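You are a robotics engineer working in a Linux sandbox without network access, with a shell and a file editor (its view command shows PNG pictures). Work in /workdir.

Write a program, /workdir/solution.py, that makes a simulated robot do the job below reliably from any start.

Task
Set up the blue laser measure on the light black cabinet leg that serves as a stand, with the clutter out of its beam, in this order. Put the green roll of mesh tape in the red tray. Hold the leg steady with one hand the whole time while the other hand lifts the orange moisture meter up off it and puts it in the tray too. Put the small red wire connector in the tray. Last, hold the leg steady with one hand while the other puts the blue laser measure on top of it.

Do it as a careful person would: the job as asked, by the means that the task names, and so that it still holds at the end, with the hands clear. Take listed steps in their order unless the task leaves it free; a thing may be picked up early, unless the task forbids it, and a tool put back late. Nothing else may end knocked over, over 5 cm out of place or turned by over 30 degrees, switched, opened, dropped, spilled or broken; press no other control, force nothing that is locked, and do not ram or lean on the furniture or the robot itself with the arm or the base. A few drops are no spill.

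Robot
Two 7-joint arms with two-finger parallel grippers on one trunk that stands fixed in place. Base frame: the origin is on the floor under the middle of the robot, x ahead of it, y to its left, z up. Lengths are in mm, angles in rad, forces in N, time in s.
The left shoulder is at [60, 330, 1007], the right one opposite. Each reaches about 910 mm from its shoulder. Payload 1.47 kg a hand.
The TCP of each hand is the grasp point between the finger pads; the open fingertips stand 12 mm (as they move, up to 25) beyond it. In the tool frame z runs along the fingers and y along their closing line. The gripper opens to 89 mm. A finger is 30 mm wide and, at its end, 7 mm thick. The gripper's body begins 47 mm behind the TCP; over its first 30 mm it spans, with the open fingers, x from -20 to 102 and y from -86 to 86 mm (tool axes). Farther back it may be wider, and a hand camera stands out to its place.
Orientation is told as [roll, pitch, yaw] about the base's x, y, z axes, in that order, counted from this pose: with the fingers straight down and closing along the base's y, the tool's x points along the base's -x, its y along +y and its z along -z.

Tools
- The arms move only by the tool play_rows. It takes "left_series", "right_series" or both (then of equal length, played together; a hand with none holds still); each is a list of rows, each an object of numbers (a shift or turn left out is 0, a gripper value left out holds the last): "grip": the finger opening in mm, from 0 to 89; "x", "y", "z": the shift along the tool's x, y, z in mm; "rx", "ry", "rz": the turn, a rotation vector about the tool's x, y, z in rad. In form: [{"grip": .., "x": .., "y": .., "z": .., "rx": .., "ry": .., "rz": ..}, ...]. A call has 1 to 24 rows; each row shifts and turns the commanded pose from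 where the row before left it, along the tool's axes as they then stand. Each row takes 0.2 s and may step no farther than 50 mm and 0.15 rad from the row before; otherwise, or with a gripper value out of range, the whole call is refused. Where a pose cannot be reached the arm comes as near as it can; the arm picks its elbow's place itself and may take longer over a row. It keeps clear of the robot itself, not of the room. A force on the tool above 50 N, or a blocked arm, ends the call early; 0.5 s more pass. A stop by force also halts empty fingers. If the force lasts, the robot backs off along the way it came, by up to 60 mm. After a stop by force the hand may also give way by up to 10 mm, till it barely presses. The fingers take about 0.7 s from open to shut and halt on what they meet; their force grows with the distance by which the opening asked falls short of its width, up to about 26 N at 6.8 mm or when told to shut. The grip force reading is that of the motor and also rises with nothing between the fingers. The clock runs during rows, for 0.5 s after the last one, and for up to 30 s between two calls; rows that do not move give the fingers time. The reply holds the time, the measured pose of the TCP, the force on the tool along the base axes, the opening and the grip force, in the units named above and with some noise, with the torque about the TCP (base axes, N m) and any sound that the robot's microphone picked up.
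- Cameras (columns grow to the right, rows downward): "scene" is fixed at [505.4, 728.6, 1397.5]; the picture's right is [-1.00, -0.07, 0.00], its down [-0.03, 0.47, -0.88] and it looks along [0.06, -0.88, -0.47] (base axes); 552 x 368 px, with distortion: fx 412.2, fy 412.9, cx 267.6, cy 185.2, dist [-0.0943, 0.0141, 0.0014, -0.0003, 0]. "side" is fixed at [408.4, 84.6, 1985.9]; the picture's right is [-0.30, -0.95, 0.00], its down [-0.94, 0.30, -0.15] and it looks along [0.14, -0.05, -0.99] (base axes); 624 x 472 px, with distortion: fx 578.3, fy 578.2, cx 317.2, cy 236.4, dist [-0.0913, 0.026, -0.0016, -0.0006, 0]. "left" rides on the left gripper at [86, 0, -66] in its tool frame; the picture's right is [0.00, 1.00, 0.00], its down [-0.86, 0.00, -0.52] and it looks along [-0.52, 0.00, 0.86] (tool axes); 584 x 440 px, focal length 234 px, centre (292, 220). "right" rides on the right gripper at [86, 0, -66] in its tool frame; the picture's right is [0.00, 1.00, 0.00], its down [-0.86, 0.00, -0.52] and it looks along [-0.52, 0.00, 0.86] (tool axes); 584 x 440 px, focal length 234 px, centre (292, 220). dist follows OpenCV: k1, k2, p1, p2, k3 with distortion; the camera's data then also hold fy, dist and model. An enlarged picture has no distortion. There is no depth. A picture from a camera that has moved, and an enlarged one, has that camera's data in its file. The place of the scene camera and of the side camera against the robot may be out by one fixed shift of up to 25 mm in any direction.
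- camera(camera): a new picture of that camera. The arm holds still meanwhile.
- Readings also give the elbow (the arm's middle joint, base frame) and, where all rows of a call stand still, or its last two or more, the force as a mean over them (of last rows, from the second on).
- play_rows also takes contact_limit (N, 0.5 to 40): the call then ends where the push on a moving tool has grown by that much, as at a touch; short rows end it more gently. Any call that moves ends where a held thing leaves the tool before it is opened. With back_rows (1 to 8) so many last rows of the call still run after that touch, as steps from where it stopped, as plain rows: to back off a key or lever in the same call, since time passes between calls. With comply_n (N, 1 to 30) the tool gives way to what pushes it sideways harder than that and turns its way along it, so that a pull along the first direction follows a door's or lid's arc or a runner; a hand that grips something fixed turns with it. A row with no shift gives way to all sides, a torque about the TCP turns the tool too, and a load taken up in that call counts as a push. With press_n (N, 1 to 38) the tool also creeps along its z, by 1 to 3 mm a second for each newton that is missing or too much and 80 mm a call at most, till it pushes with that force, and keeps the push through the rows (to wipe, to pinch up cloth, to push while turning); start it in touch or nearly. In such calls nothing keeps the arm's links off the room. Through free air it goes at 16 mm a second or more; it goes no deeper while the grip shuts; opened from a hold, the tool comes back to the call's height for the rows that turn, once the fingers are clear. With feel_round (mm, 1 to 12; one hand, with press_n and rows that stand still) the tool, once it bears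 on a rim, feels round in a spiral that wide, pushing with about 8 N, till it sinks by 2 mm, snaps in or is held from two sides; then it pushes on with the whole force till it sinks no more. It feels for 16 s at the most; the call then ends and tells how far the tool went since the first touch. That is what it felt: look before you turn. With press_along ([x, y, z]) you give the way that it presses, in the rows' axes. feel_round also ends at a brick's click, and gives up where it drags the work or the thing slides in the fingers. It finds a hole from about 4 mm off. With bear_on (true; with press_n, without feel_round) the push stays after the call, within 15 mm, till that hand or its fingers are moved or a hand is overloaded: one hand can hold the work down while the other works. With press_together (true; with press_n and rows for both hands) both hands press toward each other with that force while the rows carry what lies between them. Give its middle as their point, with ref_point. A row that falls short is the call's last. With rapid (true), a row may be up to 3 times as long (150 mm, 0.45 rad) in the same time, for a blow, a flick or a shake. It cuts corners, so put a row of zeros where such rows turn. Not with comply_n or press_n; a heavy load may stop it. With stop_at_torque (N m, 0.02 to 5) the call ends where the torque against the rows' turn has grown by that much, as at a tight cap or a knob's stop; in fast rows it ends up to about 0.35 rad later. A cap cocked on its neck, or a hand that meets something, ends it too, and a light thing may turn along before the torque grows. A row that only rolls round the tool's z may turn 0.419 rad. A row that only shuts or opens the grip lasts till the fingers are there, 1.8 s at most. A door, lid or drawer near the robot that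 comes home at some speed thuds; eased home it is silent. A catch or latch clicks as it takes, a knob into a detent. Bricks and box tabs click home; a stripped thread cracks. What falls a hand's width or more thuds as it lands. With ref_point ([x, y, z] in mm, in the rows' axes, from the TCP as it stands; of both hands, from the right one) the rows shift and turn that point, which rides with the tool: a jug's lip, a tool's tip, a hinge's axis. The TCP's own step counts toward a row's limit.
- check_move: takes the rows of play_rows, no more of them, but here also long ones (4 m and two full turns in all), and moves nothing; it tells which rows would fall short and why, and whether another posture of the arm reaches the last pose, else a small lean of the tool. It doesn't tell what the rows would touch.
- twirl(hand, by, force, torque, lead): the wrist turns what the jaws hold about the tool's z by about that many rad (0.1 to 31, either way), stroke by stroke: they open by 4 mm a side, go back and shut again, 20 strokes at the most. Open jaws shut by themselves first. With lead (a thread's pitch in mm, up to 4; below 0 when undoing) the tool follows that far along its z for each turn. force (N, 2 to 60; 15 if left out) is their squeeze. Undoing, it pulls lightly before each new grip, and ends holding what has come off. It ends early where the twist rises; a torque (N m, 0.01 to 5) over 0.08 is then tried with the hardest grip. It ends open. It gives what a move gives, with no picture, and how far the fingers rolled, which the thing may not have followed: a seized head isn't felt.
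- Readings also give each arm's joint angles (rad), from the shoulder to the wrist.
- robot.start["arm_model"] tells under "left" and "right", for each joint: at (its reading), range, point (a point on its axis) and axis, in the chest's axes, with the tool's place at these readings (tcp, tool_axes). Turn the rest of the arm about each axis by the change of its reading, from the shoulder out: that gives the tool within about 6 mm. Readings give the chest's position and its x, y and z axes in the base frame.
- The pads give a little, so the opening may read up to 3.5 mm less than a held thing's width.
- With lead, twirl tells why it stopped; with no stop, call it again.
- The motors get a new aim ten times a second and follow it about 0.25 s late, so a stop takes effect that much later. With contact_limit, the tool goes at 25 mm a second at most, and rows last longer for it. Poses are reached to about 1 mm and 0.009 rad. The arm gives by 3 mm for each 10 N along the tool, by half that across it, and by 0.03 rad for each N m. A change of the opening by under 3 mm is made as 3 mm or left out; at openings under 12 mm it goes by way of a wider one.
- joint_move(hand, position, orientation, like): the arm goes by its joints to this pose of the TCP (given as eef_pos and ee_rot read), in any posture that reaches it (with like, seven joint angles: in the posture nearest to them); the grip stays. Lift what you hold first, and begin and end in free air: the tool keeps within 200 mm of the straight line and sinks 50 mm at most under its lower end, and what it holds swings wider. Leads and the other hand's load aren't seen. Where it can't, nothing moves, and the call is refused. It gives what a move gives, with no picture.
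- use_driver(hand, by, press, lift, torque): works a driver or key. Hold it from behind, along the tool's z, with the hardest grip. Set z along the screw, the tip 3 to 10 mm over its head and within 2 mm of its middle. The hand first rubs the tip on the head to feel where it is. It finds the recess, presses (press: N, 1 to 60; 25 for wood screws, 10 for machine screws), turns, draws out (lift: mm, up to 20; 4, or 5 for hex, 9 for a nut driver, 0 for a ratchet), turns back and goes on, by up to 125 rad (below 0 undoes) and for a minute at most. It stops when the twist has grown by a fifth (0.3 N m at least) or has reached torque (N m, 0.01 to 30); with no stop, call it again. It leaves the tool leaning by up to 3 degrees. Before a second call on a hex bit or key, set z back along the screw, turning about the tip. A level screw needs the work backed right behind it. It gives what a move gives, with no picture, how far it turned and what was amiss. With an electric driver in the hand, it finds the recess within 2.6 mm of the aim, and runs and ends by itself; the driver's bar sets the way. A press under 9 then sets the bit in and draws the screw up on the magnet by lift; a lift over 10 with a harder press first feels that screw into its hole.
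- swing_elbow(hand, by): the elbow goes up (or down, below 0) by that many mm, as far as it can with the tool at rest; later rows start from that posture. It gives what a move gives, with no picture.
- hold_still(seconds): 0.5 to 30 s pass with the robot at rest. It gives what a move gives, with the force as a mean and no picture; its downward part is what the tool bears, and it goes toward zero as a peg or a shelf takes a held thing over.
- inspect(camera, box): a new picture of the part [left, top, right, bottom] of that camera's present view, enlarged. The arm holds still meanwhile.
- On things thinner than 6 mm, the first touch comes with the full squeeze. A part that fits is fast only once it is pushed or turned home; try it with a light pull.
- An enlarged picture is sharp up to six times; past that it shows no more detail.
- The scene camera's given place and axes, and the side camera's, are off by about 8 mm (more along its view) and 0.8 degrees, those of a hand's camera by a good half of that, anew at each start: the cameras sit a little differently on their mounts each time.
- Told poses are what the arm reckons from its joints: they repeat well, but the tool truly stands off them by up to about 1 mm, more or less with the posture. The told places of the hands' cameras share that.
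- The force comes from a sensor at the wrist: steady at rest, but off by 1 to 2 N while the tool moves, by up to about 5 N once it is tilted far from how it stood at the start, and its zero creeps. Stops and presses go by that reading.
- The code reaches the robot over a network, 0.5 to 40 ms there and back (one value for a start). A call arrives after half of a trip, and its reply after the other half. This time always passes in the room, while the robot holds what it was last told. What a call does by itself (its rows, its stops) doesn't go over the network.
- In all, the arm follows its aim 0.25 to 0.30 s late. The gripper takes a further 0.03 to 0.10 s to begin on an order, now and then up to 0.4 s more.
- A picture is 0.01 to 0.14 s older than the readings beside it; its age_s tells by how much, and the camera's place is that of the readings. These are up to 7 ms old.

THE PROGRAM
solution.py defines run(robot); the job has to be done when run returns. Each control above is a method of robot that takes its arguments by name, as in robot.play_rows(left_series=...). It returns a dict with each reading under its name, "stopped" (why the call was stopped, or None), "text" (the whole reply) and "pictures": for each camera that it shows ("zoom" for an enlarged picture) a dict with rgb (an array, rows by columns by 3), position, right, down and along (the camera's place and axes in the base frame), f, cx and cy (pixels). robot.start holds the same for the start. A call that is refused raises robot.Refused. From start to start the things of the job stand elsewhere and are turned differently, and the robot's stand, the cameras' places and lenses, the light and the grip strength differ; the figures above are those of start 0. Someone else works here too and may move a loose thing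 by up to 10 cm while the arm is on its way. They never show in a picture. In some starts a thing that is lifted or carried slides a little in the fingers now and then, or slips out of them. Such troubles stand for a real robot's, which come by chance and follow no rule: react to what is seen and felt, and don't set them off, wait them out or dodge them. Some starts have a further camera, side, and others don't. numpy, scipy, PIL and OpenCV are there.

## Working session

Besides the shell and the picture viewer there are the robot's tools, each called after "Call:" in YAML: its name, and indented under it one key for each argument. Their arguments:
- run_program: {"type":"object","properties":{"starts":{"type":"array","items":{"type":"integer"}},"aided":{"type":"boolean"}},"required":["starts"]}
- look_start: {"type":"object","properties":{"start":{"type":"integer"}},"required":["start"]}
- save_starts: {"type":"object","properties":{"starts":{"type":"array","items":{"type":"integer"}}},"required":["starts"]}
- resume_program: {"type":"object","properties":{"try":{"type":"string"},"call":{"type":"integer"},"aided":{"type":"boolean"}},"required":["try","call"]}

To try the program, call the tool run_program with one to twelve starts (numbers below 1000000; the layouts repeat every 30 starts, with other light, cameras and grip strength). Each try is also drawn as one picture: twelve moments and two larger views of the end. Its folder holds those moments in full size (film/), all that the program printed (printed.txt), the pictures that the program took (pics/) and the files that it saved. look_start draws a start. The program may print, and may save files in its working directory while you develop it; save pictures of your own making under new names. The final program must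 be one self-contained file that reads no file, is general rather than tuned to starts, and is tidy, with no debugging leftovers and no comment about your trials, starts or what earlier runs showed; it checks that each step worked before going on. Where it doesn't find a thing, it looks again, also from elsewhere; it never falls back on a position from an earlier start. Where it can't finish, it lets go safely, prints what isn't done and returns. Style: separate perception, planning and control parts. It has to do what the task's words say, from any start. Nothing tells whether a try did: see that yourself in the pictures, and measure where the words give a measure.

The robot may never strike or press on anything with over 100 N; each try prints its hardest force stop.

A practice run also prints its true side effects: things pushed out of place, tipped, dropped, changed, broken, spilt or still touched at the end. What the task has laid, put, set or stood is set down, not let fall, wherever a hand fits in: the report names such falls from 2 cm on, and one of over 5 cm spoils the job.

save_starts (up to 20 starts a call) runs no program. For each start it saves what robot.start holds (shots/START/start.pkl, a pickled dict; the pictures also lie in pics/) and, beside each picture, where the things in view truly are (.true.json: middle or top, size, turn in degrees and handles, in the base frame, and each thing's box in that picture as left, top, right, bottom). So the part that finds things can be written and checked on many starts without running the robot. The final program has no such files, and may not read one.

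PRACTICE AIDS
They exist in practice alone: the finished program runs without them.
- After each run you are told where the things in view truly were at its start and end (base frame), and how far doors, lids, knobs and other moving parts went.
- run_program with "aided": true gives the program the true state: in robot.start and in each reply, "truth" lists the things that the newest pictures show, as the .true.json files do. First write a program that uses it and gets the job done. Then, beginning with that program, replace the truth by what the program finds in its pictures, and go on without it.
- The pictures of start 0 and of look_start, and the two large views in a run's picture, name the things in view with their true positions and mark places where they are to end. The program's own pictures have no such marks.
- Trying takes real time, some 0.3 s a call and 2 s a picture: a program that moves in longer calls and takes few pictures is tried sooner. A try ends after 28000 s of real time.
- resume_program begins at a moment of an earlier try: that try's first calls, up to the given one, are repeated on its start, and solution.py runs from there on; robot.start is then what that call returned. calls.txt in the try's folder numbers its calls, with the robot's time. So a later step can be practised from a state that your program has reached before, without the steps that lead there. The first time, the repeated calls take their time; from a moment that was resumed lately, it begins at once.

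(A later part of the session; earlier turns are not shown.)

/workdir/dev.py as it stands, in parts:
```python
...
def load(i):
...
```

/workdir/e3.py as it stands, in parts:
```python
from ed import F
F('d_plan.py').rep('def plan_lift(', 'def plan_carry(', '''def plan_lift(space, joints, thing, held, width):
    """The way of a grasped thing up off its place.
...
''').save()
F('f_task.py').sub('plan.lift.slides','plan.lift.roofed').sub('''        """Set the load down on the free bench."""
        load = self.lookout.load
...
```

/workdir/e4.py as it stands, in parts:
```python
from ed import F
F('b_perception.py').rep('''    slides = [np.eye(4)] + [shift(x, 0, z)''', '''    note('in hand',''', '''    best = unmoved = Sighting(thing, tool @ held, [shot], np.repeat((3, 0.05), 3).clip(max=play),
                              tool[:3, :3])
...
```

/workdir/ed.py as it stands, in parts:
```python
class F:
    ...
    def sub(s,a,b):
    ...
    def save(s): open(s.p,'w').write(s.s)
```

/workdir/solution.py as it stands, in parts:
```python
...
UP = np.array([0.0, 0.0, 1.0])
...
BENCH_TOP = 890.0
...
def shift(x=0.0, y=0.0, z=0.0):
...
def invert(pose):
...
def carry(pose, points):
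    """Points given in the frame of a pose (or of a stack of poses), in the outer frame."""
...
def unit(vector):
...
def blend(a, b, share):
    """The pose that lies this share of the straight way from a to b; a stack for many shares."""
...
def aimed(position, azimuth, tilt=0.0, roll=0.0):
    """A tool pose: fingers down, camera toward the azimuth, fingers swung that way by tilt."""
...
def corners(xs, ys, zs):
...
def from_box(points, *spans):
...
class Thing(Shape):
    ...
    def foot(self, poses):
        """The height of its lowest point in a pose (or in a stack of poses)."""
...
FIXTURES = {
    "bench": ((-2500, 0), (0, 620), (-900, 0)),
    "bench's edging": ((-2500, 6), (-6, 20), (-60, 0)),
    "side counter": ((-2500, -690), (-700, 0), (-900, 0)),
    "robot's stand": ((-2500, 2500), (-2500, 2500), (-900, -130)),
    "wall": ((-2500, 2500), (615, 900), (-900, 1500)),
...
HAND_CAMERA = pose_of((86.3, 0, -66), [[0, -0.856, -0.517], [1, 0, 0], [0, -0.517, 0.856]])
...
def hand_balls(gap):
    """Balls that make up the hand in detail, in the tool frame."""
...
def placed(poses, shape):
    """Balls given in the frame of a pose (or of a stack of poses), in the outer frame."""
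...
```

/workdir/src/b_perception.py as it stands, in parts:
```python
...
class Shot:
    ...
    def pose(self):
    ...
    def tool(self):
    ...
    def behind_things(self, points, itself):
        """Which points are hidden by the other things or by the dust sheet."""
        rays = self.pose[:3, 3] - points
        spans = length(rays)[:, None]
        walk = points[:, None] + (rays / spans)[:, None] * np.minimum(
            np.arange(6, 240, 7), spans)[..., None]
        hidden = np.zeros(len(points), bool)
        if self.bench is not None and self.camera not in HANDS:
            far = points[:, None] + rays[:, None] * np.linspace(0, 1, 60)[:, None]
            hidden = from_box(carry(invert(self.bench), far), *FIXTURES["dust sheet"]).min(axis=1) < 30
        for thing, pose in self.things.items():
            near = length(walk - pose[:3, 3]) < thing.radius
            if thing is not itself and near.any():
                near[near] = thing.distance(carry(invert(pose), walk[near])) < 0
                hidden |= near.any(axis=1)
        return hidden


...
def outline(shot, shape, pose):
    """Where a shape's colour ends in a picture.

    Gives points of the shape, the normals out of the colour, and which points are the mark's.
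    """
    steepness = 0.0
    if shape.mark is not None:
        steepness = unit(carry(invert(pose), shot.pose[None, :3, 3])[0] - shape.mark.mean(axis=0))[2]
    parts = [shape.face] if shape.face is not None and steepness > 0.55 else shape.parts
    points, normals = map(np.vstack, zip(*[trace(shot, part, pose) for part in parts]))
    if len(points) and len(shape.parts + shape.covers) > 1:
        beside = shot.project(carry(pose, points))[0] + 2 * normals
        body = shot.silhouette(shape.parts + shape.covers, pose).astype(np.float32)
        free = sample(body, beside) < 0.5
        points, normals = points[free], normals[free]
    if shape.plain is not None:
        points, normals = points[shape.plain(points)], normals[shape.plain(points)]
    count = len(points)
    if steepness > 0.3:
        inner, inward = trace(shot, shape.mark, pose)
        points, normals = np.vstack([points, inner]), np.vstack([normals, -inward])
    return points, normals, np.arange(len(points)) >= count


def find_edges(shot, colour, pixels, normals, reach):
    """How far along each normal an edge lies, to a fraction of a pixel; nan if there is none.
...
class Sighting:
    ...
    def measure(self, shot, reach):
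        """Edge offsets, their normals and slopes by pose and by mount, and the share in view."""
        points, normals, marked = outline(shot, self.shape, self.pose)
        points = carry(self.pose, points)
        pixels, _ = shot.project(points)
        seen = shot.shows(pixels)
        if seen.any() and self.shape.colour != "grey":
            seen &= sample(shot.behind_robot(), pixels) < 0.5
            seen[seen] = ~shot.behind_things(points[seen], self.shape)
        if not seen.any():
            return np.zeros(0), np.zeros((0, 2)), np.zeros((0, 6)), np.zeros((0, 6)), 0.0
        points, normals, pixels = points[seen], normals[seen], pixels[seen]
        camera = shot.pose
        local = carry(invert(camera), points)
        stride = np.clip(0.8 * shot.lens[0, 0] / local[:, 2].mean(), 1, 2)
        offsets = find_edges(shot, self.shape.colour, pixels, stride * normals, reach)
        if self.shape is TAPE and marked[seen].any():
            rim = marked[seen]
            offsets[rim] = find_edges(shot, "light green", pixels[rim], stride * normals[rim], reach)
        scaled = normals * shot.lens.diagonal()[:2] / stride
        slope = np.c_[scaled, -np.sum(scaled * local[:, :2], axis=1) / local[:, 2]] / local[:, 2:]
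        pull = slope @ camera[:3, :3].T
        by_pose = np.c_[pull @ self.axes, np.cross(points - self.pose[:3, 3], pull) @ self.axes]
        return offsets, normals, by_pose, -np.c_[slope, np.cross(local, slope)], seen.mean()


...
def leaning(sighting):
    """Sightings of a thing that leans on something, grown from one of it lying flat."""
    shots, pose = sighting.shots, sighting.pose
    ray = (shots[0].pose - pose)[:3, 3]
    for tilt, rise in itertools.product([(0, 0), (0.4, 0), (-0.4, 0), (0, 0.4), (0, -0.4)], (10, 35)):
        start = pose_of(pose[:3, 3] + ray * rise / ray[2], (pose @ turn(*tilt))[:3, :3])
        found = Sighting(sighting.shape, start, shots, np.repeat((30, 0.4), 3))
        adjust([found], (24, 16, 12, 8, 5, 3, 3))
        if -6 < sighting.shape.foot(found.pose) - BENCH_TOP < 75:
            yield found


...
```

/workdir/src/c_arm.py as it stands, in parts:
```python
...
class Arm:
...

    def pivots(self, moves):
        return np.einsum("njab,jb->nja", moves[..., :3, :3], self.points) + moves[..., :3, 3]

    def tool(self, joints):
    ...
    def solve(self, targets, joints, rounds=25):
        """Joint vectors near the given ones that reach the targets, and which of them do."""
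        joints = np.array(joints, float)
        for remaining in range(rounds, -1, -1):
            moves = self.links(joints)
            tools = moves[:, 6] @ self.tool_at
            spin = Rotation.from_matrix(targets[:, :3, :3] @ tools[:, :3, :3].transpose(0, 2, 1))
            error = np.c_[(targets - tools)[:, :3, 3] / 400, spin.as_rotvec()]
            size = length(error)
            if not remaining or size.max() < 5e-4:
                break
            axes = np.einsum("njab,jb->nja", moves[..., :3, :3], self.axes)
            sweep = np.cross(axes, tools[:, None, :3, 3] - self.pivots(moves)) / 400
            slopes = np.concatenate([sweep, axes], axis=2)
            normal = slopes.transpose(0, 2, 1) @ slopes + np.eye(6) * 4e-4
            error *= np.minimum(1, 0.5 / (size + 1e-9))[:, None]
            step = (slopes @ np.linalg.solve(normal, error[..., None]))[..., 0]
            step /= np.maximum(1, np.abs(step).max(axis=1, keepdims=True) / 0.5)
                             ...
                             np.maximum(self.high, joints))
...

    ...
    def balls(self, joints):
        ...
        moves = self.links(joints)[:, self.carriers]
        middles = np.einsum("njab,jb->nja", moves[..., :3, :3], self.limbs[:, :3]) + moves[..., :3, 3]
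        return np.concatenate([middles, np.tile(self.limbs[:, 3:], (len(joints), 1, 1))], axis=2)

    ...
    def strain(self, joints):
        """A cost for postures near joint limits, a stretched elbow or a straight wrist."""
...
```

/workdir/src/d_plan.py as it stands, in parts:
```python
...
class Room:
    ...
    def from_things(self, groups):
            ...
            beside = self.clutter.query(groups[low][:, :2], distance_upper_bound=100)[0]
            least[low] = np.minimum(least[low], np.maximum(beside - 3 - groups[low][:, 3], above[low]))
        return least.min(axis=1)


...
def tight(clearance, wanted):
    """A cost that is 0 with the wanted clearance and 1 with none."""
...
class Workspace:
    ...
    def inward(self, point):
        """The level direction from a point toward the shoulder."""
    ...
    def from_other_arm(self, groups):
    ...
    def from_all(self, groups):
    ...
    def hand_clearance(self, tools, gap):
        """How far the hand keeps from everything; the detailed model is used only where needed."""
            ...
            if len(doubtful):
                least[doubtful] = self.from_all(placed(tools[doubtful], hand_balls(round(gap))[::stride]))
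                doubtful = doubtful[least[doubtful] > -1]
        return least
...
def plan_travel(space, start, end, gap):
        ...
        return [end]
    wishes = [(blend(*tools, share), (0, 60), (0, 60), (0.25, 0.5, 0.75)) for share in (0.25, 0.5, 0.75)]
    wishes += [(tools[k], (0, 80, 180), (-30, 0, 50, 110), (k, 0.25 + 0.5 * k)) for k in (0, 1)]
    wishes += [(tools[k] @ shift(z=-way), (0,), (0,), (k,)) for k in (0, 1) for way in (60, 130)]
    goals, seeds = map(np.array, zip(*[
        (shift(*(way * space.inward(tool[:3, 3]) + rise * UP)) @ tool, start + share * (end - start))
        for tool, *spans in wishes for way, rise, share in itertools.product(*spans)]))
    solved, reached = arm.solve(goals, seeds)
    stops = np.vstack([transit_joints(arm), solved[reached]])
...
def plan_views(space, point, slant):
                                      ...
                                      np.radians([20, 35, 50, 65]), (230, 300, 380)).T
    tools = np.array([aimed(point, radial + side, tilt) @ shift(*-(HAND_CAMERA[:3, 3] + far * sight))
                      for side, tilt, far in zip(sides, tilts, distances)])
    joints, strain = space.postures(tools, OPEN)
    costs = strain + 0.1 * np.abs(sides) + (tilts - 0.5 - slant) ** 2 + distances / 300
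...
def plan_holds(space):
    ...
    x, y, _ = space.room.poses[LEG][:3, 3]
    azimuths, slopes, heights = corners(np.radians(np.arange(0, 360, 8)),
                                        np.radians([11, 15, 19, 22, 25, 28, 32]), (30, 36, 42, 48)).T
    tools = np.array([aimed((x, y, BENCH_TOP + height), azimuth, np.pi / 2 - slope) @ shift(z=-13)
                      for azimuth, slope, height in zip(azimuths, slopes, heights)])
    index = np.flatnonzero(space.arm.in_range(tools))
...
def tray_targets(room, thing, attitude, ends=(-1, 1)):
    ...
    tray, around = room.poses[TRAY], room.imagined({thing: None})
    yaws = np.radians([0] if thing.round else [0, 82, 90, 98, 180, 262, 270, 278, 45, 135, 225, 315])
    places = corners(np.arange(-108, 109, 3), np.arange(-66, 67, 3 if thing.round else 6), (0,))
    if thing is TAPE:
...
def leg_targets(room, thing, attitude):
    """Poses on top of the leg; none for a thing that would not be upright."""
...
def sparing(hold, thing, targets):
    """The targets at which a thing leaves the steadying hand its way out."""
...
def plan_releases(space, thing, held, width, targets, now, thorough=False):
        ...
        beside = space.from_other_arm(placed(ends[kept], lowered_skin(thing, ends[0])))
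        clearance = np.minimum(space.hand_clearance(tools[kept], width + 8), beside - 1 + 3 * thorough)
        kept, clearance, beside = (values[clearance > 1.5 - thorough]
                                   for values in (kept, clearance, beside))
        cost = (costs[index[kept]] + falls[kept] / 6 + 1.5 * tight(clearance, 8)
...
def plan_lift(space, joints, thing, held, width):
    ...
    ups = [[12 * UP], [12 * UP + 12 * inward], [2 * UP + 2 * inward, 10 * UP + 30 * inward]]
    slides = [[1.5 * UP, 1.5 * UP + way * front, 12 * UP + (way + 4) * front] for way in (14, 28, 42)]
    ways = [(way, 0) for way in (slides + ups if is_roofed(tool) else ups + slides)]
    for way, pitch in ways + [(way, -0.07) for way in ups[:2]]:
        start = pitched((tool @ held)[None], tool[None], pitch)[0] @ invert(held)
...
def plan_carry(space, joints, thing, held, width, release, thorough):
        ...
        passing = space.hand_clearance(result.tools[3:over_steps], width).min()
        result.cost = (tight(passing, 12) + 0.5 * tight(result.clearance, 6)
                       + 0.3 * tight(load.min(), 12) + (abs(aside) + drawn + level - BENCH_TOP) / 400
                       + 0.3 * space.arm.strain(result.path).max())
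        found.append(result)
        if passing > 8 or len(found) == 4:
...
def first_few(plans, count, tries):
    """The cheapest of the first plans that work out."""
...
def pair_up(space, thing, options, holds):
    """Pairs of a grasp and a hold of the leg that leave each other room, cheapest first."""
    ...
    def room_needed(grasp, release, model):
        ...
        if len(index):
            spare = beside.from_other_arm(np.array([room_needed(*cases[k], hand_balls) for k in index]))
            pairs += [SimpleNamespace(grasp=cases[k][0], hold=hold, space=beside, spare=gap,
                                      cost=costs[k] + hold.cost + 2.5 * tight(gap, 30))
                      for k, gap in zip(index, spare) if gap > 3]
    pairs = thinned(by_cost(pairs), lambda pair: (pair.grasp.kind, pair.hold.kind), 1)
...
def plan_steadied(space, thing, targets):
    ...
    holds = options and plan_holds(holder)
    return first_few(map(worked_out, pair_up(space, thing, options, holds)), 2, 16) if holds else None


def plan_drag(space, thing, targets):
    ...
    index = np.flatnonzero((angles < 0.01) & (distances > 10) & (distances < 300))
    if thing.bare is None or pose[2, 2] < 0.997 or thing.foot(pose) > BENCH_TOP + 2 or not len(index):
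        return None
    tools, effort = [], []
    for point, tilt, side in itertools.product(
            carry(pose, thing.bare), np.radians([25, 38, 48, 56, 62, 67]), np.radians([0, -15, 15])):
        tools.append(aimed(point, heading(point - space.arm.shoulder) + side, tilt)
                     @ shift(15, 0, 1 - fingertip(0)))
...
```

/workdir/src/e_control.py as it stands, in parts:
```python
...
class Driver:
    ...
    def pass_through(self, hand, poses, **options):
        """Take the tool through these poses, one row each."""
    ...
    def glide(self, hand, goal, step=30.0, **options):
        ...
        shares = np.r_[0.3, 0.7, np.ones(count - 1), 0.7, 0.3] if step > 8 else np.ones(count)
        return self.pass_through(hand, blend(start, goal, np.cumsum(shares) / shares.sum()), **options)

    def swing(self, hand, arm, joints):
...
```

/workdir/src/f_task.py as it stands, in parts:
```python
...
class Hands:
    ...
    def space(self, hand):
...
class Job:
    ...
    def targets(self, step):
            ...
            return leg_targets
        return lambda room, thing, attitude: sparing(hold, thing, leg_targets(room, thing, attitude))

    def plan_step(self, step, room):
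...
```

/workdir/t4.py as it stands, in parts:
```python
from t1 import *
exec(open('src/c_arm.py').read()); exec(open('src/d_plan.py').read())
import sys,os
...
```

```bash
cd /workdir; cat > e5.py <<'EOF'
from ed import F
F('b_perception.py').sub('''            far = points[:, None] + rays[:, None] * np.linspace(0, 1, 60)[:, None]
            hidden = from_box(carry(invert(self.bench), far), *FIXTURES["dust sheet"]).min(axis=1) < 30
''','''            lines = points[:, None] + rays[:, None] * np.linspace(0, 1, 60)[:, None]
            from_sheet = from_box(carry(invert(self.bench), lines), *FIXTURES["dust sheet"])
            hidden = from_sheet.min(axis=1) < 30
''').sub('''        steepness = unit(carry(invert(pose), shot.pose[None, :3, 3])[0] - shape.mark.mean(axis=0))[2]
''','''        steepness = unit((invert(pose) @ shot.pose)[:3, 3] - shape.mark.mean(axis=0))[2]
''').sub('''        offsets = find_edges(shot, self.shape.colour, pixels, stride * normals, reach)
''','''        strides = stride * normals
        offsets = find_edges(shot, self.shape.colour, pixels, strides, reach)
''').sub('pixels[rim], stride * normals[rim], reach','pixels[rim], strides[rim], reach').sub('''    for tilt, rise in itertools.product([(0, 0), (0.4, 0), (-0.4, 0), (0, 0.4), (0, -0.4)], (10, 35)):
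''','''    tilts = [(0, 0), (0.4, 0), (-0.4, 0), (0, 0.4), (0, -0.4)]
    for tilt, rise in itertools.product(tilts, (10, 35)):
''').save()
F('c_arm.py').sub('''        middles = np.einsum("njab,jb->nja", moves[..., :3, :3], self.limbs[:, :3]) + moves[..., :3, 3]
''','''        middles = self.moved(moves, self.limbs[:, :3])
''').sub('''    def pivots(self, moves):
        return np.einsum("njab,jb->nja", moves[..., :3, :3], self.points) + moves[..., :3, 3]
''','''    @staticmethod
    def moved(moves, points):
        """Each point taken along by its own link."""
        return np.einsum("njab,jb->nja", moves[..., :3, :3], points) + moves[..., :3, 3]
''').sub('self.pivots(moves)','self.moved(moves, self.points)').save()
F('d_plan.py').sub('''            least[low] = np.minimum(least[low], np.maximum(beside - 3 - groups[low][:, 3], above[low]))
''','''            beside -= groups[low][:, 3] + 3
            least[low] = np.minimum(least[low], np.maximum(beside, above[low]))
''').sub('''                least[doubtful] = self.from_all(placed(tools[doubtful], hand_balls(round(gap))[::stride]))
''','''                detail = hand_balls(round(gap))[::stride]
                least[doubtful] = self.from_all(placed(tools[doubtful], detail))
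''').sub('''    wishes = [(blend(*tools, share), (0, 60), (0, 60), (0.25, 0.5, 0.75)) for share in (0.25, 0.5, 0.75)]
''','''    shares = (0.25, 0.5, 0.75)
    wishes = [(blend(*tools, share), (0, 60), (0, 60), shares) for share in shares]
''').sub('''        (shift(*(way * space.inward(tool[:3, 3]) + rise * UP)) @ tool, start + share * (end - start))
''','''        (shift(*(way * space.inward(tool[:3, 3]) + rise * UP)) @ tool,
         start + share * (end - start))
''').sub('''    tools = np.array([aimed(point, radial + side, tilt) @ shift(*-(HAND_CAMERA[:3, 3] + far * sight))
                      for side, tilt, far in zip(sides, tilts, distances)])
''','''    offsets = -HAND_CAMERA[:3, 3] - distances[:, None] * sight
    tools = np.array([aimed(point, radial + side, tilt) @ shift(*offset)
                      for side, tilt, offset in zip(sides, tilts, offsets)])
''').sub('''    azimuths, slopes, heights = corners(np.radians(np.arange(0, 360, 8)),
                                        np.radians([11, 15, 19, 22, 25, 28, 32]), (30, 36, 42, 48)).T
''','''    azimuths, slopes, heights = corners(np.radians(np.arange(0, 360, 8)),
                                        np.radians([11, 15, 19, 22, 25, 28, 32]),
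                                        (30, 36, 42, 48)).T
''').sub('''    yaws = np.radians([0] if thing.round else [0, 82, 90, 98, 180, 262, 270, 278, 45, 135, 225, 315])
''','''    yaws = np.radians([0, 82, 90, 98, 180, 262, 270, 278, 45, 135, 225, 315])
    yaws = yaws[:1] if thing.round else yaws
''').sub('''        clearance = np.minimum(space.hand_clearance(tools[kept], width + 8), beside - 1 + 3 * thorough)
''','''        clearance = np.minimum(space.hand_clearance(tools[kept], width + 8),
                               beside - 1 + 3 * thorough)
''').sub('''    slides = [[1.5 * UP, 1.5 * UP + way * front, 12 * UP + (way + 4) * front] for way in (14, 28, 42)]
''','''    slides = [[1.5 * UP, 1.5 * UP + way * front, 12 * UP + (way + 4) * front]
              for way in (14, 28, 42)]
''').sub('''        result.cost = (tight(passing, 12) + 0.5 * tight(result.clearance, 6)
                       + 0.3 * tight(load.min(), 12) + (abs(aside) + drawn + level - BENCH_TOP) / 400
                       + 0.3 * space.arm.strain(result.path).max())
''','''        result.cost = (tight(passing, 12) + 0.5 * tight(result.clearance, 6)
                       + 0.3 * tight(load.min(), 12) + 0.3 * space.arm.strain(result.path).max()
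                       + (abs(aside) + drawn + level - BENCH_TOP) / 400)
''').sub('''            spare = beside.from_other_arm(np.array([room_needed(*cases[k], hand_balls) for k in index]))
''','''            fine = np.array([room_needed(*cases[k], hand_balls) for k in index])
''').sub('for k, gap in zip(index, spare) if gap > 3]','for k, gap in zip(index, beside.from_other_arm(fine)) if gap > 3]').sub('''    return first_few(map(worked_out, pair_up(space, thing, options, holds)), 2, 16) if holds else None
''','''    pairs = holds and pair_up(space, thing, options, holds)
    return first_few(map(worked_out, pairs), 2, 16)
''').sub('''    if thing.bare is None or pose[2, 2] < 0.997 or thing.foot(pose) > BENCH_TOP + 2 or not len(index):
''','''    lies_flat = pose[2, 2] > 0.997 and thing.foot(pose) < BENCH_TOP + 2
    if thing.bare is None or not lies_flat or not len(index):
''').sub('''    for point, tilt, side in itertools.product(
            carry(pose, thing.bare), np.radians([25, 38, 48, 56, 62, 67]), np.radians([0, -15, 15])):
''','''    for point, tilt, side in itertools.product(carry(pose, thing.bare),
                                               np.radians([25, 38, 48, 56, 62, 67]),
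                                               np.radians([0, -15, 15])):
''').save()
F('e_control.py').sub('''        return self.pass_through(hand, blend(start, goal, np.cumsum(shares) / shares.sum()), **options)
''','''        poses = blend(start, goal, np.cumsum(shares) / shares.sum())
        return self.pass_through(hand, poses, **options)
''').save()
F('f_task.py').sub('''        return lambda room, thing, attitude: sparing(hold, thing, leg_targets(room, thing, attitude))
''','''        return lambda room, thing, lie: sparing(hold, thing, leg_targets(room, thing, lie))
''').save()
EOF
python e5.py; python build.py final; awk 'length($0)>100' solution.py; python -m pyflakes solution.py 2>&1 | head; python build.py; python q22.py 027_start21 027_start50
```

```text
python3.13: No module named pyflakes
027_start21 was none | ['l 1.8 t0 sh0 cl5.0 at [42. -6.]', 'r 2.2 t0 sh0 cl5.0 at [42. -6.]'] tape [43. -5.] 4s
027_start50 was r 3.1(g0.7 t15 x22 o28|d2.3 sh0 cl5) Non | ['l 4.2 t30 sh10 cl3.3 at [45.  6.]', 'r 2.4 t15 sh0 cl3.8 at [42. -0.]'] tape [46.  7.] 9s
```

Call:
run_program:
  starts: [62,63,64,65,66,67,68,69,70,71,72,73]
  aided: true

```text
start 62: the program ran to its end; ended at 316 s after 169 calls; force stops 0; side effects: none; picture: runs/029_start62/film.png
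truly, at the start (base frame, mm): mesh tape middle [659.0, -287.0, 915.0], turned 67.0 degrees; punch list tray top [450.0, -97.0, 894.0], turned -45.0 degrees; cabinet leg middle [627.0, 80.0, 940.0], turned -135.0 degrees; moisture meter middle [622.0, 75.0, 1004.0], turned -135.0 degrees; wire connector middle [713.0, 37.0, 903.0], turned -157.0 degrees; laser measure middle [695.0, 231.0, 905.0], turned -87.0 degrees; moisture meter power switch middle [663.0, 116.0, 1025.0], turned to -0.0 degrees (shut 0.0, open 50.0); punch list tray middle [450.0, -97.0, 920.0], turned -45.0 degrees
truly, at the end (base frame, mm): mesh tape middle [422.0, -61.0, 919.0], turned 64.0 degrees; cabinet leg middle [627.0, 80.0, 940.0], turned -136.0 degrees; moisture meter middle [505.0, -152.0, 908.0], turned -143.0 degrees; wire connector middle [420.0, -64.0, 907.0], turned 138.0 degrees; laser measure middle [626.0, 79.0, 1005.0], turned 50.0 degrees
truly, parts that move: moisture meter power switch turns from 0 (shut) to 50 (open) degrees: -0 at the start, -0 to -0 on the way, -0 at the end; laser measure measure key slides from 0 (shut) to 4 (open) mm: -0 at the start, -0 to -0 on the way, -0 at the end; laser measure power switch turns from 0 (shut) to 50 (open) degrees: 0 at the start, 0 to 0 on the way, -0 at the end
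Trying again to put the mesh tape in the red tray: the mesh tape is not where it was
All four steps are done.

start 63: the program ran to its end; ended at 321 s after 181 calls; force stops 0; side effects: none; picture: runs/029_start63/film.png
truly, at the start (base frame, mm): mesh tape middle [682.0, -296.0, 915.0], turned 103.0 degrees; punch list tray top [446.0, -44.0, 894.0], turned 147.0 degrees; cabinet leg middle [622.0, 156.0, 940.0], turned -135.0 degrees; moisture meter middle [616.0, 151.0, 1004.0], turned -135.0 degrees; wire connector middle [542.0, 91.0, 903.0], turned 169.0 degrees; laser measure middle [836.0, 328.0, 905.0], turned -74.0 degrees; moisture meter power switch middle [657.0, 192.0, 1025.0], turned to -0.0 degrees (shut 0.0, open 50.0)
truly, at the end (base frame, mm): mesh tape middle [487.0, -66.0, 919.0], turned 104.0 degrees; cabinet leg middle [621.0, 156.0, 940.0], turned -134.0 degrees; moisture meter middle [382.0, -4.0, 908.0], turned -116.0 degrees; wire connector middle [487.0, -65.0, 907.0], turned 136.0 degrees; laser measure middle [620.0, 155.0, 1005.0], turned -110.0 degrees
truly, parts that move: moisture meter power switch turns from 0 (shut) to 50 (open) degrees: -0 at the start, -0 to -0 on the way, -0 at the end; laser measure measure key slides from 0 (shut) to 4 (open) mm: -0 at the start, -0 to -0 on the way, -0 at the end; laser measure power switch turns from 0 (shut) to 50 (open) degrees: 0 at the start, 0 to 0 on the way, -0 at the end
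Trying again to put the mesh tape in the red tray: the mesh tape is not where it was
All four steps are done.

start 64: the program ran to its end; ended at 332 s after 186 calls; force stops 0; side effects: none; picture: runs/029_start64/film.png
truly, at the start (base frame, mm): mesh tape middle [636.0, -307.0, 915.0], turned 47.0 degrees; punch list tray top [420.0, -202.0, 894.0], turned -40.0 degrees; cabinet leg middle [668.0, -32.0, 940.0], turned -135.0 degrees; moisture meter middle [663.0, -37.0, 1004.0], turned -135.0 degrees; wire connector middle [782.0, 4.0, 903.0], turned -91.0 degrees; laser measure middle [931.0, 97.0, 905.0], turned -131.0 degrees; punch list tray middle [420.0, -202.0, 920.0], turned -40.0 degrees; moisture meter power switch middle [704.0, 4.0, 1025.0], turned to -0.0 degrees (shut 0.0, open 50.0)
truly, at the end (base frame, mm): mesh tape middle [388.0, -169.0, 919.0], turned 73.0 degrees; punch list tray top [420.0, -202.0, 894.0], turned -40.0 degrees; cabinet leg middle [668.0, -32.0, 940.0], turned -137.0 degrees; moisture meter middle [478.0, -252.0, 908.0], turned -139.0 degrees; wire connector middle [395.0, -171.0, 907.0], turned -86.0 degrees; laser measure middle [669.0, -32.0, 1005.0], turned -170.0 degrees; punch list tray middle [420.0, -202.0, 920.0], turned -40.0 degrees
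truly, parts that move: moisture meter power switch turns from 0 (shut) to 50 (open) degrees: -0 at the start, -0 to -0 on the way, -0 at the end; laser measure measure key slides from 0 (shut) to 4 (open) mm: -0 at the start, -0 to -0 on the way, -0 at the end; laser measure power switch turns from 0 (shut) to 50 (open) degrees: 0 at the start, 0 to 0 on the way, -0 at the end
Trying again to put the mesh tape in the red tray: the mesh tape is not where it was
All four steps are done.

start 65: the program ran to its end; ended at 287 s after 166 calls; force stops 0; side effects: none; picture: runs/029_start65/film.png
truly, at the start (base frame, mm): mesh tape middle [750.0, -293.0, 915.0], turned 40.0 degrees; punch list tray top [454.0, -75.0, 894.0], turned -43.0 degrees; cabinet leg middle [699.0, 79.0, 940.0], turned -135.0 degrees; moisture meter middle [694.0, 73.0, 1004.0], turned -135.0 degrees; wire connector middle [637.0, -145.0, 903.0], turned 50.0 degrees; laser measure middle [723.0, 218.0, 905.0], turned -3.0 degrees; punch list tray middle [454.0, -75.0, 920.0], turned -43.0 degrees; moisture meter power switch middle [735.0, 114.0, 1025.0], turned to -0.0 degrees (shut 0.0, open 50.0)
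truly, at the end (base frame, mm): mesh tape middle [424.0, -42.0, 919.0], turned 39.0 degrees; cabinet leg middle [699.0, 80.0, 940.0], turned -143.0 degrees; moisture meter middle [498.0, -126.0, 908.0], turned -133.0 degrees; wire connector middle [423.0, -44.0, 907.0], turned 79.0 degrees; laser measure middle [701.0, 78.0, 1005.0], turned 10.0 degrees
truly, parts that move: moisture meter power switch turns from 0 (shut) to 50 (open) degrees: -0 at the start, -0 to -0 on the way, -0 at the end; laser measure power switch turns from 0 (shut) to 50 (open) degrees: 0 at the start, 0 to 0 on the way, -0 at the end; laser measure measure key slides from 0 (shut) to 4 (open) mm: -0 at the start, -0 to -0 on the way, -0 at the end
Trying again to put the mesh tape in the red tray: the mesh tape is not where it was
All four steps are done.

start 66: the program ran to its end; ended at 323 s after 182 calls; force stops 0; side effects: none; picture: runs/029_start66/film.png
truly, at the start (base frame, mm): mesh tape middle [639.0, -326.0, 915.0], turned -60.0 degrees; punch list tray top [441.0, -88.0, 894.0], turned -45.0 degrees; cabinet leg middle [618.0, 89.0, 940.0], turned -135.0 degrees; moisture meter middle [613.0, 84.0, 1004.0], turned -135.0 degrees; wire connector middle [651.0, -54.0, 903.0], turned 46.0 degrees; laser measure middle [783.0, 282.0, 905.0], turned -2.0 degrees; moisture meter power switch middle [653.0, 125.0, 1025.0], turned to -0.0 degrees (shut 0.0, open 50.0); punch list tray middle [441.0, -88.0, 920.0], turned -45.0 degrees
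truly, at the end (base frame, mm): mesh tape middle [472.0, -125.0, 919.0], turned -56.0 degrees; cabinet leg middle [645.0, 45.0, 940.0], turned -136.0 degrees; moisture meter middle [386.0, -35.0, 908.0], turned -127.0 degrees; wire connector middle [470.0, -123.0, 907.0], turned 54.0 degrees; laser measure middle [644.0, 46.0, 1005.0], turned 10.0 degrees
truly, parts that move: moisture meter power switch turns from 0 (shut) to 50 (open) degrees: -0 at the start, -0 to -0 on the way, -0 at the end; laser measure power switch turns from 0 (shut) to 50 (open) degrees: 0 at the start, 0 to 0 on the way, -0 at the end; laser measure measure key slides from 0 (shut) to 4 (open) mm: -0 at the start, -0 to -0 on the way, -0 at the end
Trying again to put the laser measure on the cabinet leg: the cabinet leg is not where it was
Trying again to put the laser measure on the cabinet leg: the cabinet leg is not where it was
All four steps are done.

start 67: the program ran to its end; ended at 359 s after 188 calls; force stops 0; side effects: none; picture: runs/029_start67/film.png
truly, at the start (base frame, mm): mesh tape middle [700.0, -366.0, 915.0], turned 177.0 degrees; punch list tray top [487.0, -134.0, 894.0], turned -45.0 degrees; cabinet leg middle [664.0, 43.0, 940.0], turned -135.0 degrees; moisture meter middle [659.0, 38.0, 1004.0], turned -135.0 degrees; wire connector middle [550.0, 6.0, 903.0], turned -112.0 degrees; laser measure middle [926.0, 299.0, 905.0], turned -76.0 degrees; moisture meter power switch middle [699.0, 79.0, 1025.0], turned to -0.0 degrees (shut 0.0, open 50.0)
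truly, at the end (base frame, mm): mesh tape middle [516.0, -167.0, 919.0], turned 176.0 degrees; punch list tray top [487.0, -134.0, 894.0], turned -45.0 degrees; cabinet leg middle [664.0, 44.0, 940.0], turned -135.0 degrees; moisture meter middle [429.0, -82.0, 908.0], turned -127.0 degrees; wire connector middle [517.0, -162.0, 907.0], turned -78.0 degrees; laser measure middle [665.0, 43.0, 1005.0], turned -100.0 degrees
truly, parts that move: moisture meter power switch turns from 0 (shut) to 50 (open) degrees: -0 at the start, -0 to -0 on the way, -0 at the end; laser measure measure key slides from 0 (shut) to 4 (open) mm: -0 at the start, -0 to -0 on the way, -0 at the end; laser measure power switch turns from 0 (shut) to 50 (open) degrees: 0 at the start, 0 to 0 on the way, -0 at the end
All four steps are done.

start 68: the program ran to its end; ended at 333 s after 182 calls; force stops 0; side effects: none; picture: runs/029_start68/film.png
truly, at the start (base frame, mm): mesh tape middle [670.0, -272.0, 915.0], turned -14.0 degrees; punch list tray top [499.0, -38.0, 894.0], turned -141.0 degrees; cabinet leg middle [648.0, 130.0, 940.0], turned -135.0 degrees; moisture meter middle [643.0, 124.0, 1004.0], turned -135.0 degrees; wire connector middle [732.0, 53.0, 903.0], turned 23.0 degrees; laser measure middle [894.0, 198.0, 905.0], turned -156.0 degrees; moisture meter power switch middle [684.0, 165.0, 1025.0], turned to -0.0 degrees (shut 0.0, open 50.0); punch list tray middle [499.0, -38.0, 920.0], turned -141.0 degrees
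truly, at the end (base frame, mm): mesh tape middle [531.0, -6.0, 919.0], turned -17.0 degrees; punch list tray top [499.0, -38.0, 894.0], turned -141.0 degrees; cabinet leg middle [647.0, 129.0, 940.0], turned -135.0 degrees; moisture meter middle [445.0, -85.0, 908.0], turned -50.0 degrees; wire connector middle [539.0, -6.0, 907.0], turned 43.0 degrees; laser measure middle [651.0, 129.0, 1005.0], turned -141.0 degrees
truly, parts that move: moisture meter power switch turns from 0 (shut) to 50 (open) degrees: -0 at the start, -0 to -0 on the way, -0 at the end; laser measure measure key slides from 0 (shut) to 4 (open) mm: -0 at the start, -0 to -0 on the way, -0 at the end; laser measure power switch turns from 0 (shut) to 50 (open) degrees: 0 at the start, 0 to 0 on the way, -0 at the end
All four steps are done.

start 69: the program ran to its end; ended at 251 s after 151 calls; force stops 0; side effects: none; picture: runs/029_start69/film.png
truly, at the start (base frame, mm): mesh tape middle [666.0, -288.0, 915.0], turned -48.0 degrees; punch list tray top [443.0, -89.0, 894.0], turned -45.0 degrees; cabinet leg middle [619.0, 88.0, 940.0], turned -135.0 degrees; moisture meter middle [614.0, 83.0, 1004.0], turned -135.0 degrees; wire connector middle [571.0, -49.0, 903.0], turned -135.0 degrees; laser measure middle [875.0, 270.0, 905.0], turned -159.0 degrees; punch list tray middle [443.0, -89.0, 920.0], turned -45.0 degrees; moisture meter power switch middle [655.0, 123.0, 1025.0], turned to -0.0 degrees (shut 0.0, open 50.0)
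truly, at the end (base frame, mm): mesh tape middle [413.0, -53.0, 919.0], turned -39.0 degrees; punch list tray top [443.0, -89.0, 894.0], turned -45.0 degrees; cabinet leg middle [620.0, 87.0, 940.0], turned -129.0 degrees; moisture meter middle [495.0, -145.0, 908.0], turned -143.0 degrees; wire connector middle [412.0, -51.0, 907.0], turned -86.0 degrees; laser measure middle [620.0, 89.0, 1005.0], turned -160.0 degrees
truly, parts that move: moisture meter power switch turns from 0 (shut) to 50 (open) degrees: -0 at the start, -0 to -0 on the way, -0 at the end; laser measure measure key slides from 0 (shut) to 4 (open) mm: -0 at the start, -0 to -0 on the way, -0 at the end; laser measure power switch turns from 0 (shut) to 50 (open) degrees: 0 at the start, 0 to 0 on the way, -0 at the end
All four steps are done.

start 70: the program ran to its end; ended at 312 s after 174 calls; force stops 0; side effects: none; picture: runs/029_start70/film.png
truly, at the start (base frame, mm): mesh tape middle [677.0, -316.0, 915.0], turned -106.0 degrees; punch list tray top [513.0, -88.0, 894.0], turned -45.0 degrees; cabinet leg middle [689.0, 89.0, 940.0], turned -135.0 degrees; moisture meter middle [684.0, 83.0, 1004.0], turned -135.0 degrees; wire connector middle [670.0, -39.0, 903.0], turned 175.0 degrees; laser measure middle [899.0, 226.0, 905.0], turned -123.0 degrees; punch list tray middle [513.0, -88.0, 920.0], turned -45.0 degrees; moisture meter power switch middle [725.0, 124.0, 1025.0], turned to -0.0 degrees (shut 0.0, open 50.0)
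truly, at the end (base frame, mm): mesh tape middle [484.0, -52.0, 919.0], turned -101.0 degrees; punch list tray top [513.0, -88.0, 894.0], turned -45.0 degrees; cabinet leg middle [689.0, 88.0, 940.0], turned -136.0 degrees; moisture meter middle [566.0, -144.0, 908.0], turned -144.0 degrees; wire connector middle [489.0, -54.0, 907.0], turned -147.0 degrees; laser measure middle [689.0, 87.0, 1005.0], turned -130.0 degrees
truly, parts that move: moisture meter power switch turns from 0 (shut) to 50 (open) degrees: -0 at the start, -0 to -0 on the way, -0 at the end; laser measure measure key slides from 0 (shut) to 4 (open) mm: -0 at the start, -0 to -0 on the way, -0 at the end; laser measure power switch turns from 0 (shut) to 50 (open) degrees: 0 at the start, 0 to 0 on the way, -0 at the end
All four steps are done.

start 71: the program ran to its end; ended at 268 s after 153 calls; force stops 0; side effects: none; picture: runs/029_start71/film.png
truly, at the start (base frame, mm): mesh tape middle [626.0, -228.0, 915.0], turned -28.0 degrees; punch list tray top [401.0, -83.0, 894.0], turned -135.0 degrees; cabinet leg middle [670.0, 37.0, 940.0], turned -135.0 degrees; moisture meter middle [665.0, 32.0, 1004.0], turned -135.0 degrees; wire connector middle [613.0, 141.0, 903.0], turned 160.0 degrees; laser measure middle [832.0, 236.0, 905.0], turned -143.0 degrees; punch list tray middle [401.0, -83.0, 920.0], turned -135.0 degrees; moisture meter power switch middle [706.0, 72.0, 1025.0], turned to -0.0 degrees (shut 0.0, open 50.0)
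truly, at the end (base frame, mm): mesh tape middle [366.0, -111.0, 919.0], turned 3.0 degrees; punch list tray top [401.0, -83.0, 894.0], turned -135.0 degrees; cabinet leg middle [669.0, 37.0, 940.0], turned -135.0 degrees; moisture meter middle [453.0, -26.0, 908.0], turned -53.0 degrees; wire connector middle [368.0, -112.0, 907.0], turned 165.0 degrees; laser measure middle [670.0, 37.0, 1005.0], turned 170.0 degrees
truly, parts that move: moisture meter power switch turns from 0 (shut) to 50 (open) degrees: -0 at the start, -0 to -0 on the way, -0 at the end; laser measure measure key slides from 0 (shut) to 4 (open) mm: -0 at the start, -0 to -0 on the way, -0 at the end; laser measure power switch turns from 0 (shut) to 50 (open) degrees: 0 at the start, 0 to 0 on the way, -0 at the end
All four steps are done.

start 72: the program ran to its end; ended at 293 s after 165 calls; force stops 0; side effects: none; picture: runs/029_start72/film.png
truly, at the start (base frame, mm): mesh tape middle [663.0, -235.0, 915.0], turned 117.0 degrees; punch list tray top [424.0, -52.0, 894.0], turned -48.0 degrees; cabinet leg middle [659.0, 119.0, 940.0], turned -135.0 degrees; moisture meter middle [654.0, 114.0, 1004.0], turned -135.0 degrees; wire connector middle [635.0, 204.0, 903.0], turned 111.0 degrees; laser measure middle [738.0, 236.0, 905.0], turned 173.0 degrees; moisture meter power switch middle [694.0, 154.0, 1025.0], turned to -0.0 degrees (shut 0.0, open 50.0); punch list tray middle [424.0, -52.0, 920.0], turned -48.0 degrees
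truly, at the end (base frame, mm): mesh tape middle [397.0, -15.0, 919.0], turned 153.0 degrees; punch list tray top [424.0, -52.0, 894.0], turned -48.0 degrees; cabinet leg middle [601.0, 155.0, 940.0], turned -138.0 degrees; moisture meter middle [466.0, -104.0, 908.0], turned -139.0 degrees; wire connector middle [398.0, -15.0, 907.0], turned 107.0 degrees; laser measure middle [601.0, 155.0, 1005.0], turned 80.0 degrees
truly, parts that move: moisture meter power switch turns from 0 (shut) to 50 (open) degrees: -0 at the start, -0 to -0 on the way, -0 at the end; laser measure measure key slides from 0 (shut) to 4 (open) mm: -0 at the start, -0 to -0 on the way, -0 at the end; laser measure power switch turns from 0 (shut) to 50 (open) degrees: 0 at the start, 0 to 0 on the way, -0 at the end
Trying again to put the laser measure on the cabinet leg: the cabinet leg is not where it was
All four steps are done.

start 73: the program ran to its end; ended at 253 s after 156 calls; force stops 0; side effects: none; picture: runs/029_start73/film.png
truly, at the start (base frame, mm): mesh tape middle [643.0, -305.0, 915.0], turned -38.0 degrees; punch list tray top [425.0, -166.0, 894.0], turned -43.0 degrees; cabinet leg middle [619.0, 17.0, 940.0], turned -135.0 degrees; moisture meter middle [614.0, 12.0, 1004.0], turned -135.0 degrees; wire connector middle [508.0, 38.0, 903.0], turned 146.0 degrees; laser measure middle [746.0, 122.0, 905.0], turned 123.0 degrees; punch list tray middle [425.0, -166.0, 920.0], turned -43.0 degrees; moisture meter power switch middle [655.0, 53.0, 1025.0], turned to -0.0 degrees (shut 0.0, open 50.0)
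truly, at the end (base frame, mm): mesh tape middle [395.0, -130.0, 919.0], turned -27.0 degrees; punch list tray top [425.0, -166.0, 894.0], turned -43.0 degrees; cabinet leg middle [620.0, 17.0, 940.0], turned -135.0 degrees; moisture meter middle [479.0, -221.0, 908.0], turned -142.0 degrees; wire connector middle [397.0, -130.0, 907.0], turned 137.0 degrees; laser measure middle [620.0, 17.0, 1005.0], turned -160.0 degrees; punch list tray middle [425.0, -166.0, 920.0], turned -43.0 degrees
truly, parts that move: moisture meter power switch turns from 0 (shut) to 50 (open) degrees: -0 at the start, -0 to -0 on the way, -0 at the end; laser measure measure key slides from 0 (shut) to 4 (open) mm: -0 at the start, -0 to -0 on the way, -0 at the end; laser measure power switch turns from 0 (shut) to 50 (open) degrees: 0 at the start, 0 to 0 on the way, -0 at the end
All four steps are done.
```

```bash
cd /workdir; for r in 66 72; do echo == $r; grep -v "fit tray\|fit tape\|fit meter\|fit measure\|fit conn\|spot tray" runs/029_start$r/trace.txt | sed -n '/===== laser/,/gripped/p' | cut -c1-140 | head -22; done
```

```text
== 66
221.6|  78 ===== laser measure
221.6|  79       fit leg s42,s43 [620.1  88.8 940. ] -0 up 1 sup 0.93 view 1.00 moved 2.90 err [ 1.1 -0.2  0. ]
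221.6|  81 PLAN 4 l 2.9(g0.9 t34 x34 o28|d1.1 sh0 cl9) hold 0.6 spare 19 slope 11
225.5|  81   > r play_ 1 [ 221.5 -533.4 1057.2] F [ 0.2 -0.1 -0.3] g 77.90   
228.4|  82   > r joint 0 [ 380.6 -188.7 1044.5] F [-0.2  0.7 -0.7] g 77.90  dq 0.00  
231.2|  82   > r joint 0 [ 539.9  155.9 1032.1] F [-0.5  0.8 -0.5] g 77.90  dq 0.01  
231.2|  82       fit leg r44 [619.8  87.5 940. ] -0 up 1 sup 0.76 view 1.00 moved 3.61 err [ 0.8 -1.5  0. ]
234.8|  82   > r play_ 10 [542.6 152.4 957.7] F [-1.   0.9 -0.3] g 77.90   
234.8|  82       fit leg r45 [619.5  87.1 940. ] -0 up 1 sup 0.00 view 1.00 moved 0.48 err [-24.5  43.1   0. ]
234.8|  82       spot leg r45 [648.1  40.  940. ] 0 up 1 sup 0.57 view 1.00 moved 55.25 err [ 4.1 -4.   0. ]
236.1|  82   > r hold_ 0 [542.6 152.6 958.2] F [-1.1  1.1 -0.4] g 77.90   
236.1|  82       fit leg r46 [647.8  40.3 940. ] 0 up 1 sup 0.58 view 1.00 moved 0.34 err [ 3.8 -3.7  0. ]
236.1|  82       spot leg r46 [651.2  37.3 940. ] 0 up 1 sup 0.81 view 1.00 moved 4.09 err [ 7.2 -6.7 -0. ]
237.3|  82   > r hold_ 0 [542.6 152.6 958.1] F [-1.   1.  -0.4] g 77.90   
237.3|  82 SETBACK the cabinet leg is not where it was
237.3|  82 escape
240.9|  82   > r play_ 15 [ 540.   155.6 1032.6] F [-0.7  0.9 -0.6] g 77.90   
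243.8|  82   > r joint 0 [ 380.9 -189.3 1045. ] F [ 0.   0.6 -0.4] g 77.90  dq 0.01  
246.5|  82   > r joint 0 [ 221.2 -533.  1057. ] F [ 0.6  0.4 -0.4] g 77.90  dq 0.03  
247.4|  82   > r play_ 1 [ 221.2 -533.  1056.9] F [ 0.7  0.3 -0.4] g 88.90   
247.4|  82       fit leg s47,s48 [646.4  43.2 940. ] 0 up 1 sup 0.95 view 1.00 moved 7.59 err [ 2.4 -0.8 -0. ]
247.4|  85 PLAN 5 l 3.0(g1.0 t24 x45 o28|d0.6 sh0 cl16) hold 0.7 spare 16 slope 15
== 72
197.8|  67 ===== laser measure
197.8|  67       fit leg s40,s41 [660.2 119.4 940. ] 0 up 1 sup 0.91 view 1.00 moved 1.72 err [ 1.2 -0.6  0. ]
197.8|  69 PLAN 4 l 2.7(g0.8 t24 x34 o28|d0.7 sh0 cl11) hold 0.7 spare 17 slope 11
200.9|  69   > r play_ 1 [ 221.8 -533.7 1056.9] F [ 0.2  0.5 -0.2] g 78.00   
204.0|  69   > r joint 0 [ 425.   -67.9 1098.5] F [ 0.   0.2 -0.3] g 78.00  dq 0.01  
205.7|  69   > r joint 0 [ 559.   133.7 1081.7] F [ 0.2  0.5 -0.5] g 78.00  dq 0.04  
206.9|  69   > r joint 0 [ 558.5  133.8 1032.4] F [-0.2  0.3 -0.2] g 78.00  dq 0.01  
206.9|  70       spot measure r42 none
206.9|  70       fit leg r42 [659.2 119.7 940. ] 0 up 1 sup 0.75 view 1.00 moved 0.70 err [ 0.2 -0.3  0. ]
210.6|  70   > r play_ 10 [558.6 133.7 957.4] F [ 0.4  0.6 -0.4] g 78.00   
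210.6|  70       spot measure r43 none
210.6|  70       fit leg r43 [658.7 119.2 940. ] 0 up 1 sup 0.02 view 1.00 moved 0.68 err [ 57.7 -36.8   0. ]
210.6|  70       spot leg r43 [601.  156.1 940. ] -0 up 1 sup 0.60 view 0.81 moved 67.98 err [0.  0.1 0. ]
211.9|  70   > r hold_ 0 [558.5 133.7 957.7] F [ 0.5  0.7 -0.4] g 78.00   
211.9|  70       spot measure r44 [738.2 236.9 905. ] 174 up 1 sup 0.72 view 0.96 moved 0.13 err [ 0.2  0.9 -0. ]
211.9|  70       fit leg r44 [601.3 156.1 940. ] -0 up 1 sup 0.63 view 0.80 moved 0.27 err [0.3 0.1 0. ]
211.9|  70       spot leg r44 [601.4 156.1 940. ] -0 up 1 sup 0.62 view 0.81 moved 0.37 err [0.4 0.1 0. ]
213.2|  70   > r hold_ 0 [558.5 133.7 957.6] F [ 0.4  0.6 -0.4] g 78.00   
213.2|  70 SETBACK the cabinet leg is not where it was
215.8|  70   > r play_ 10 [480.3 145.  972.9] F [ 0.3  0.2 -0.4] g 78.00   
217.1|  70   > r joint 0 [ 480.4  145.4 1023.4] F [ 0.3  0.6 -0.5] g 78.00  dq 0.04  
218.7|  70   > r joint 0 [ 415.4  -24.6 1053.6] F [ 0.6  0.1 -0.4] g 78.00  dq 0.04  
```

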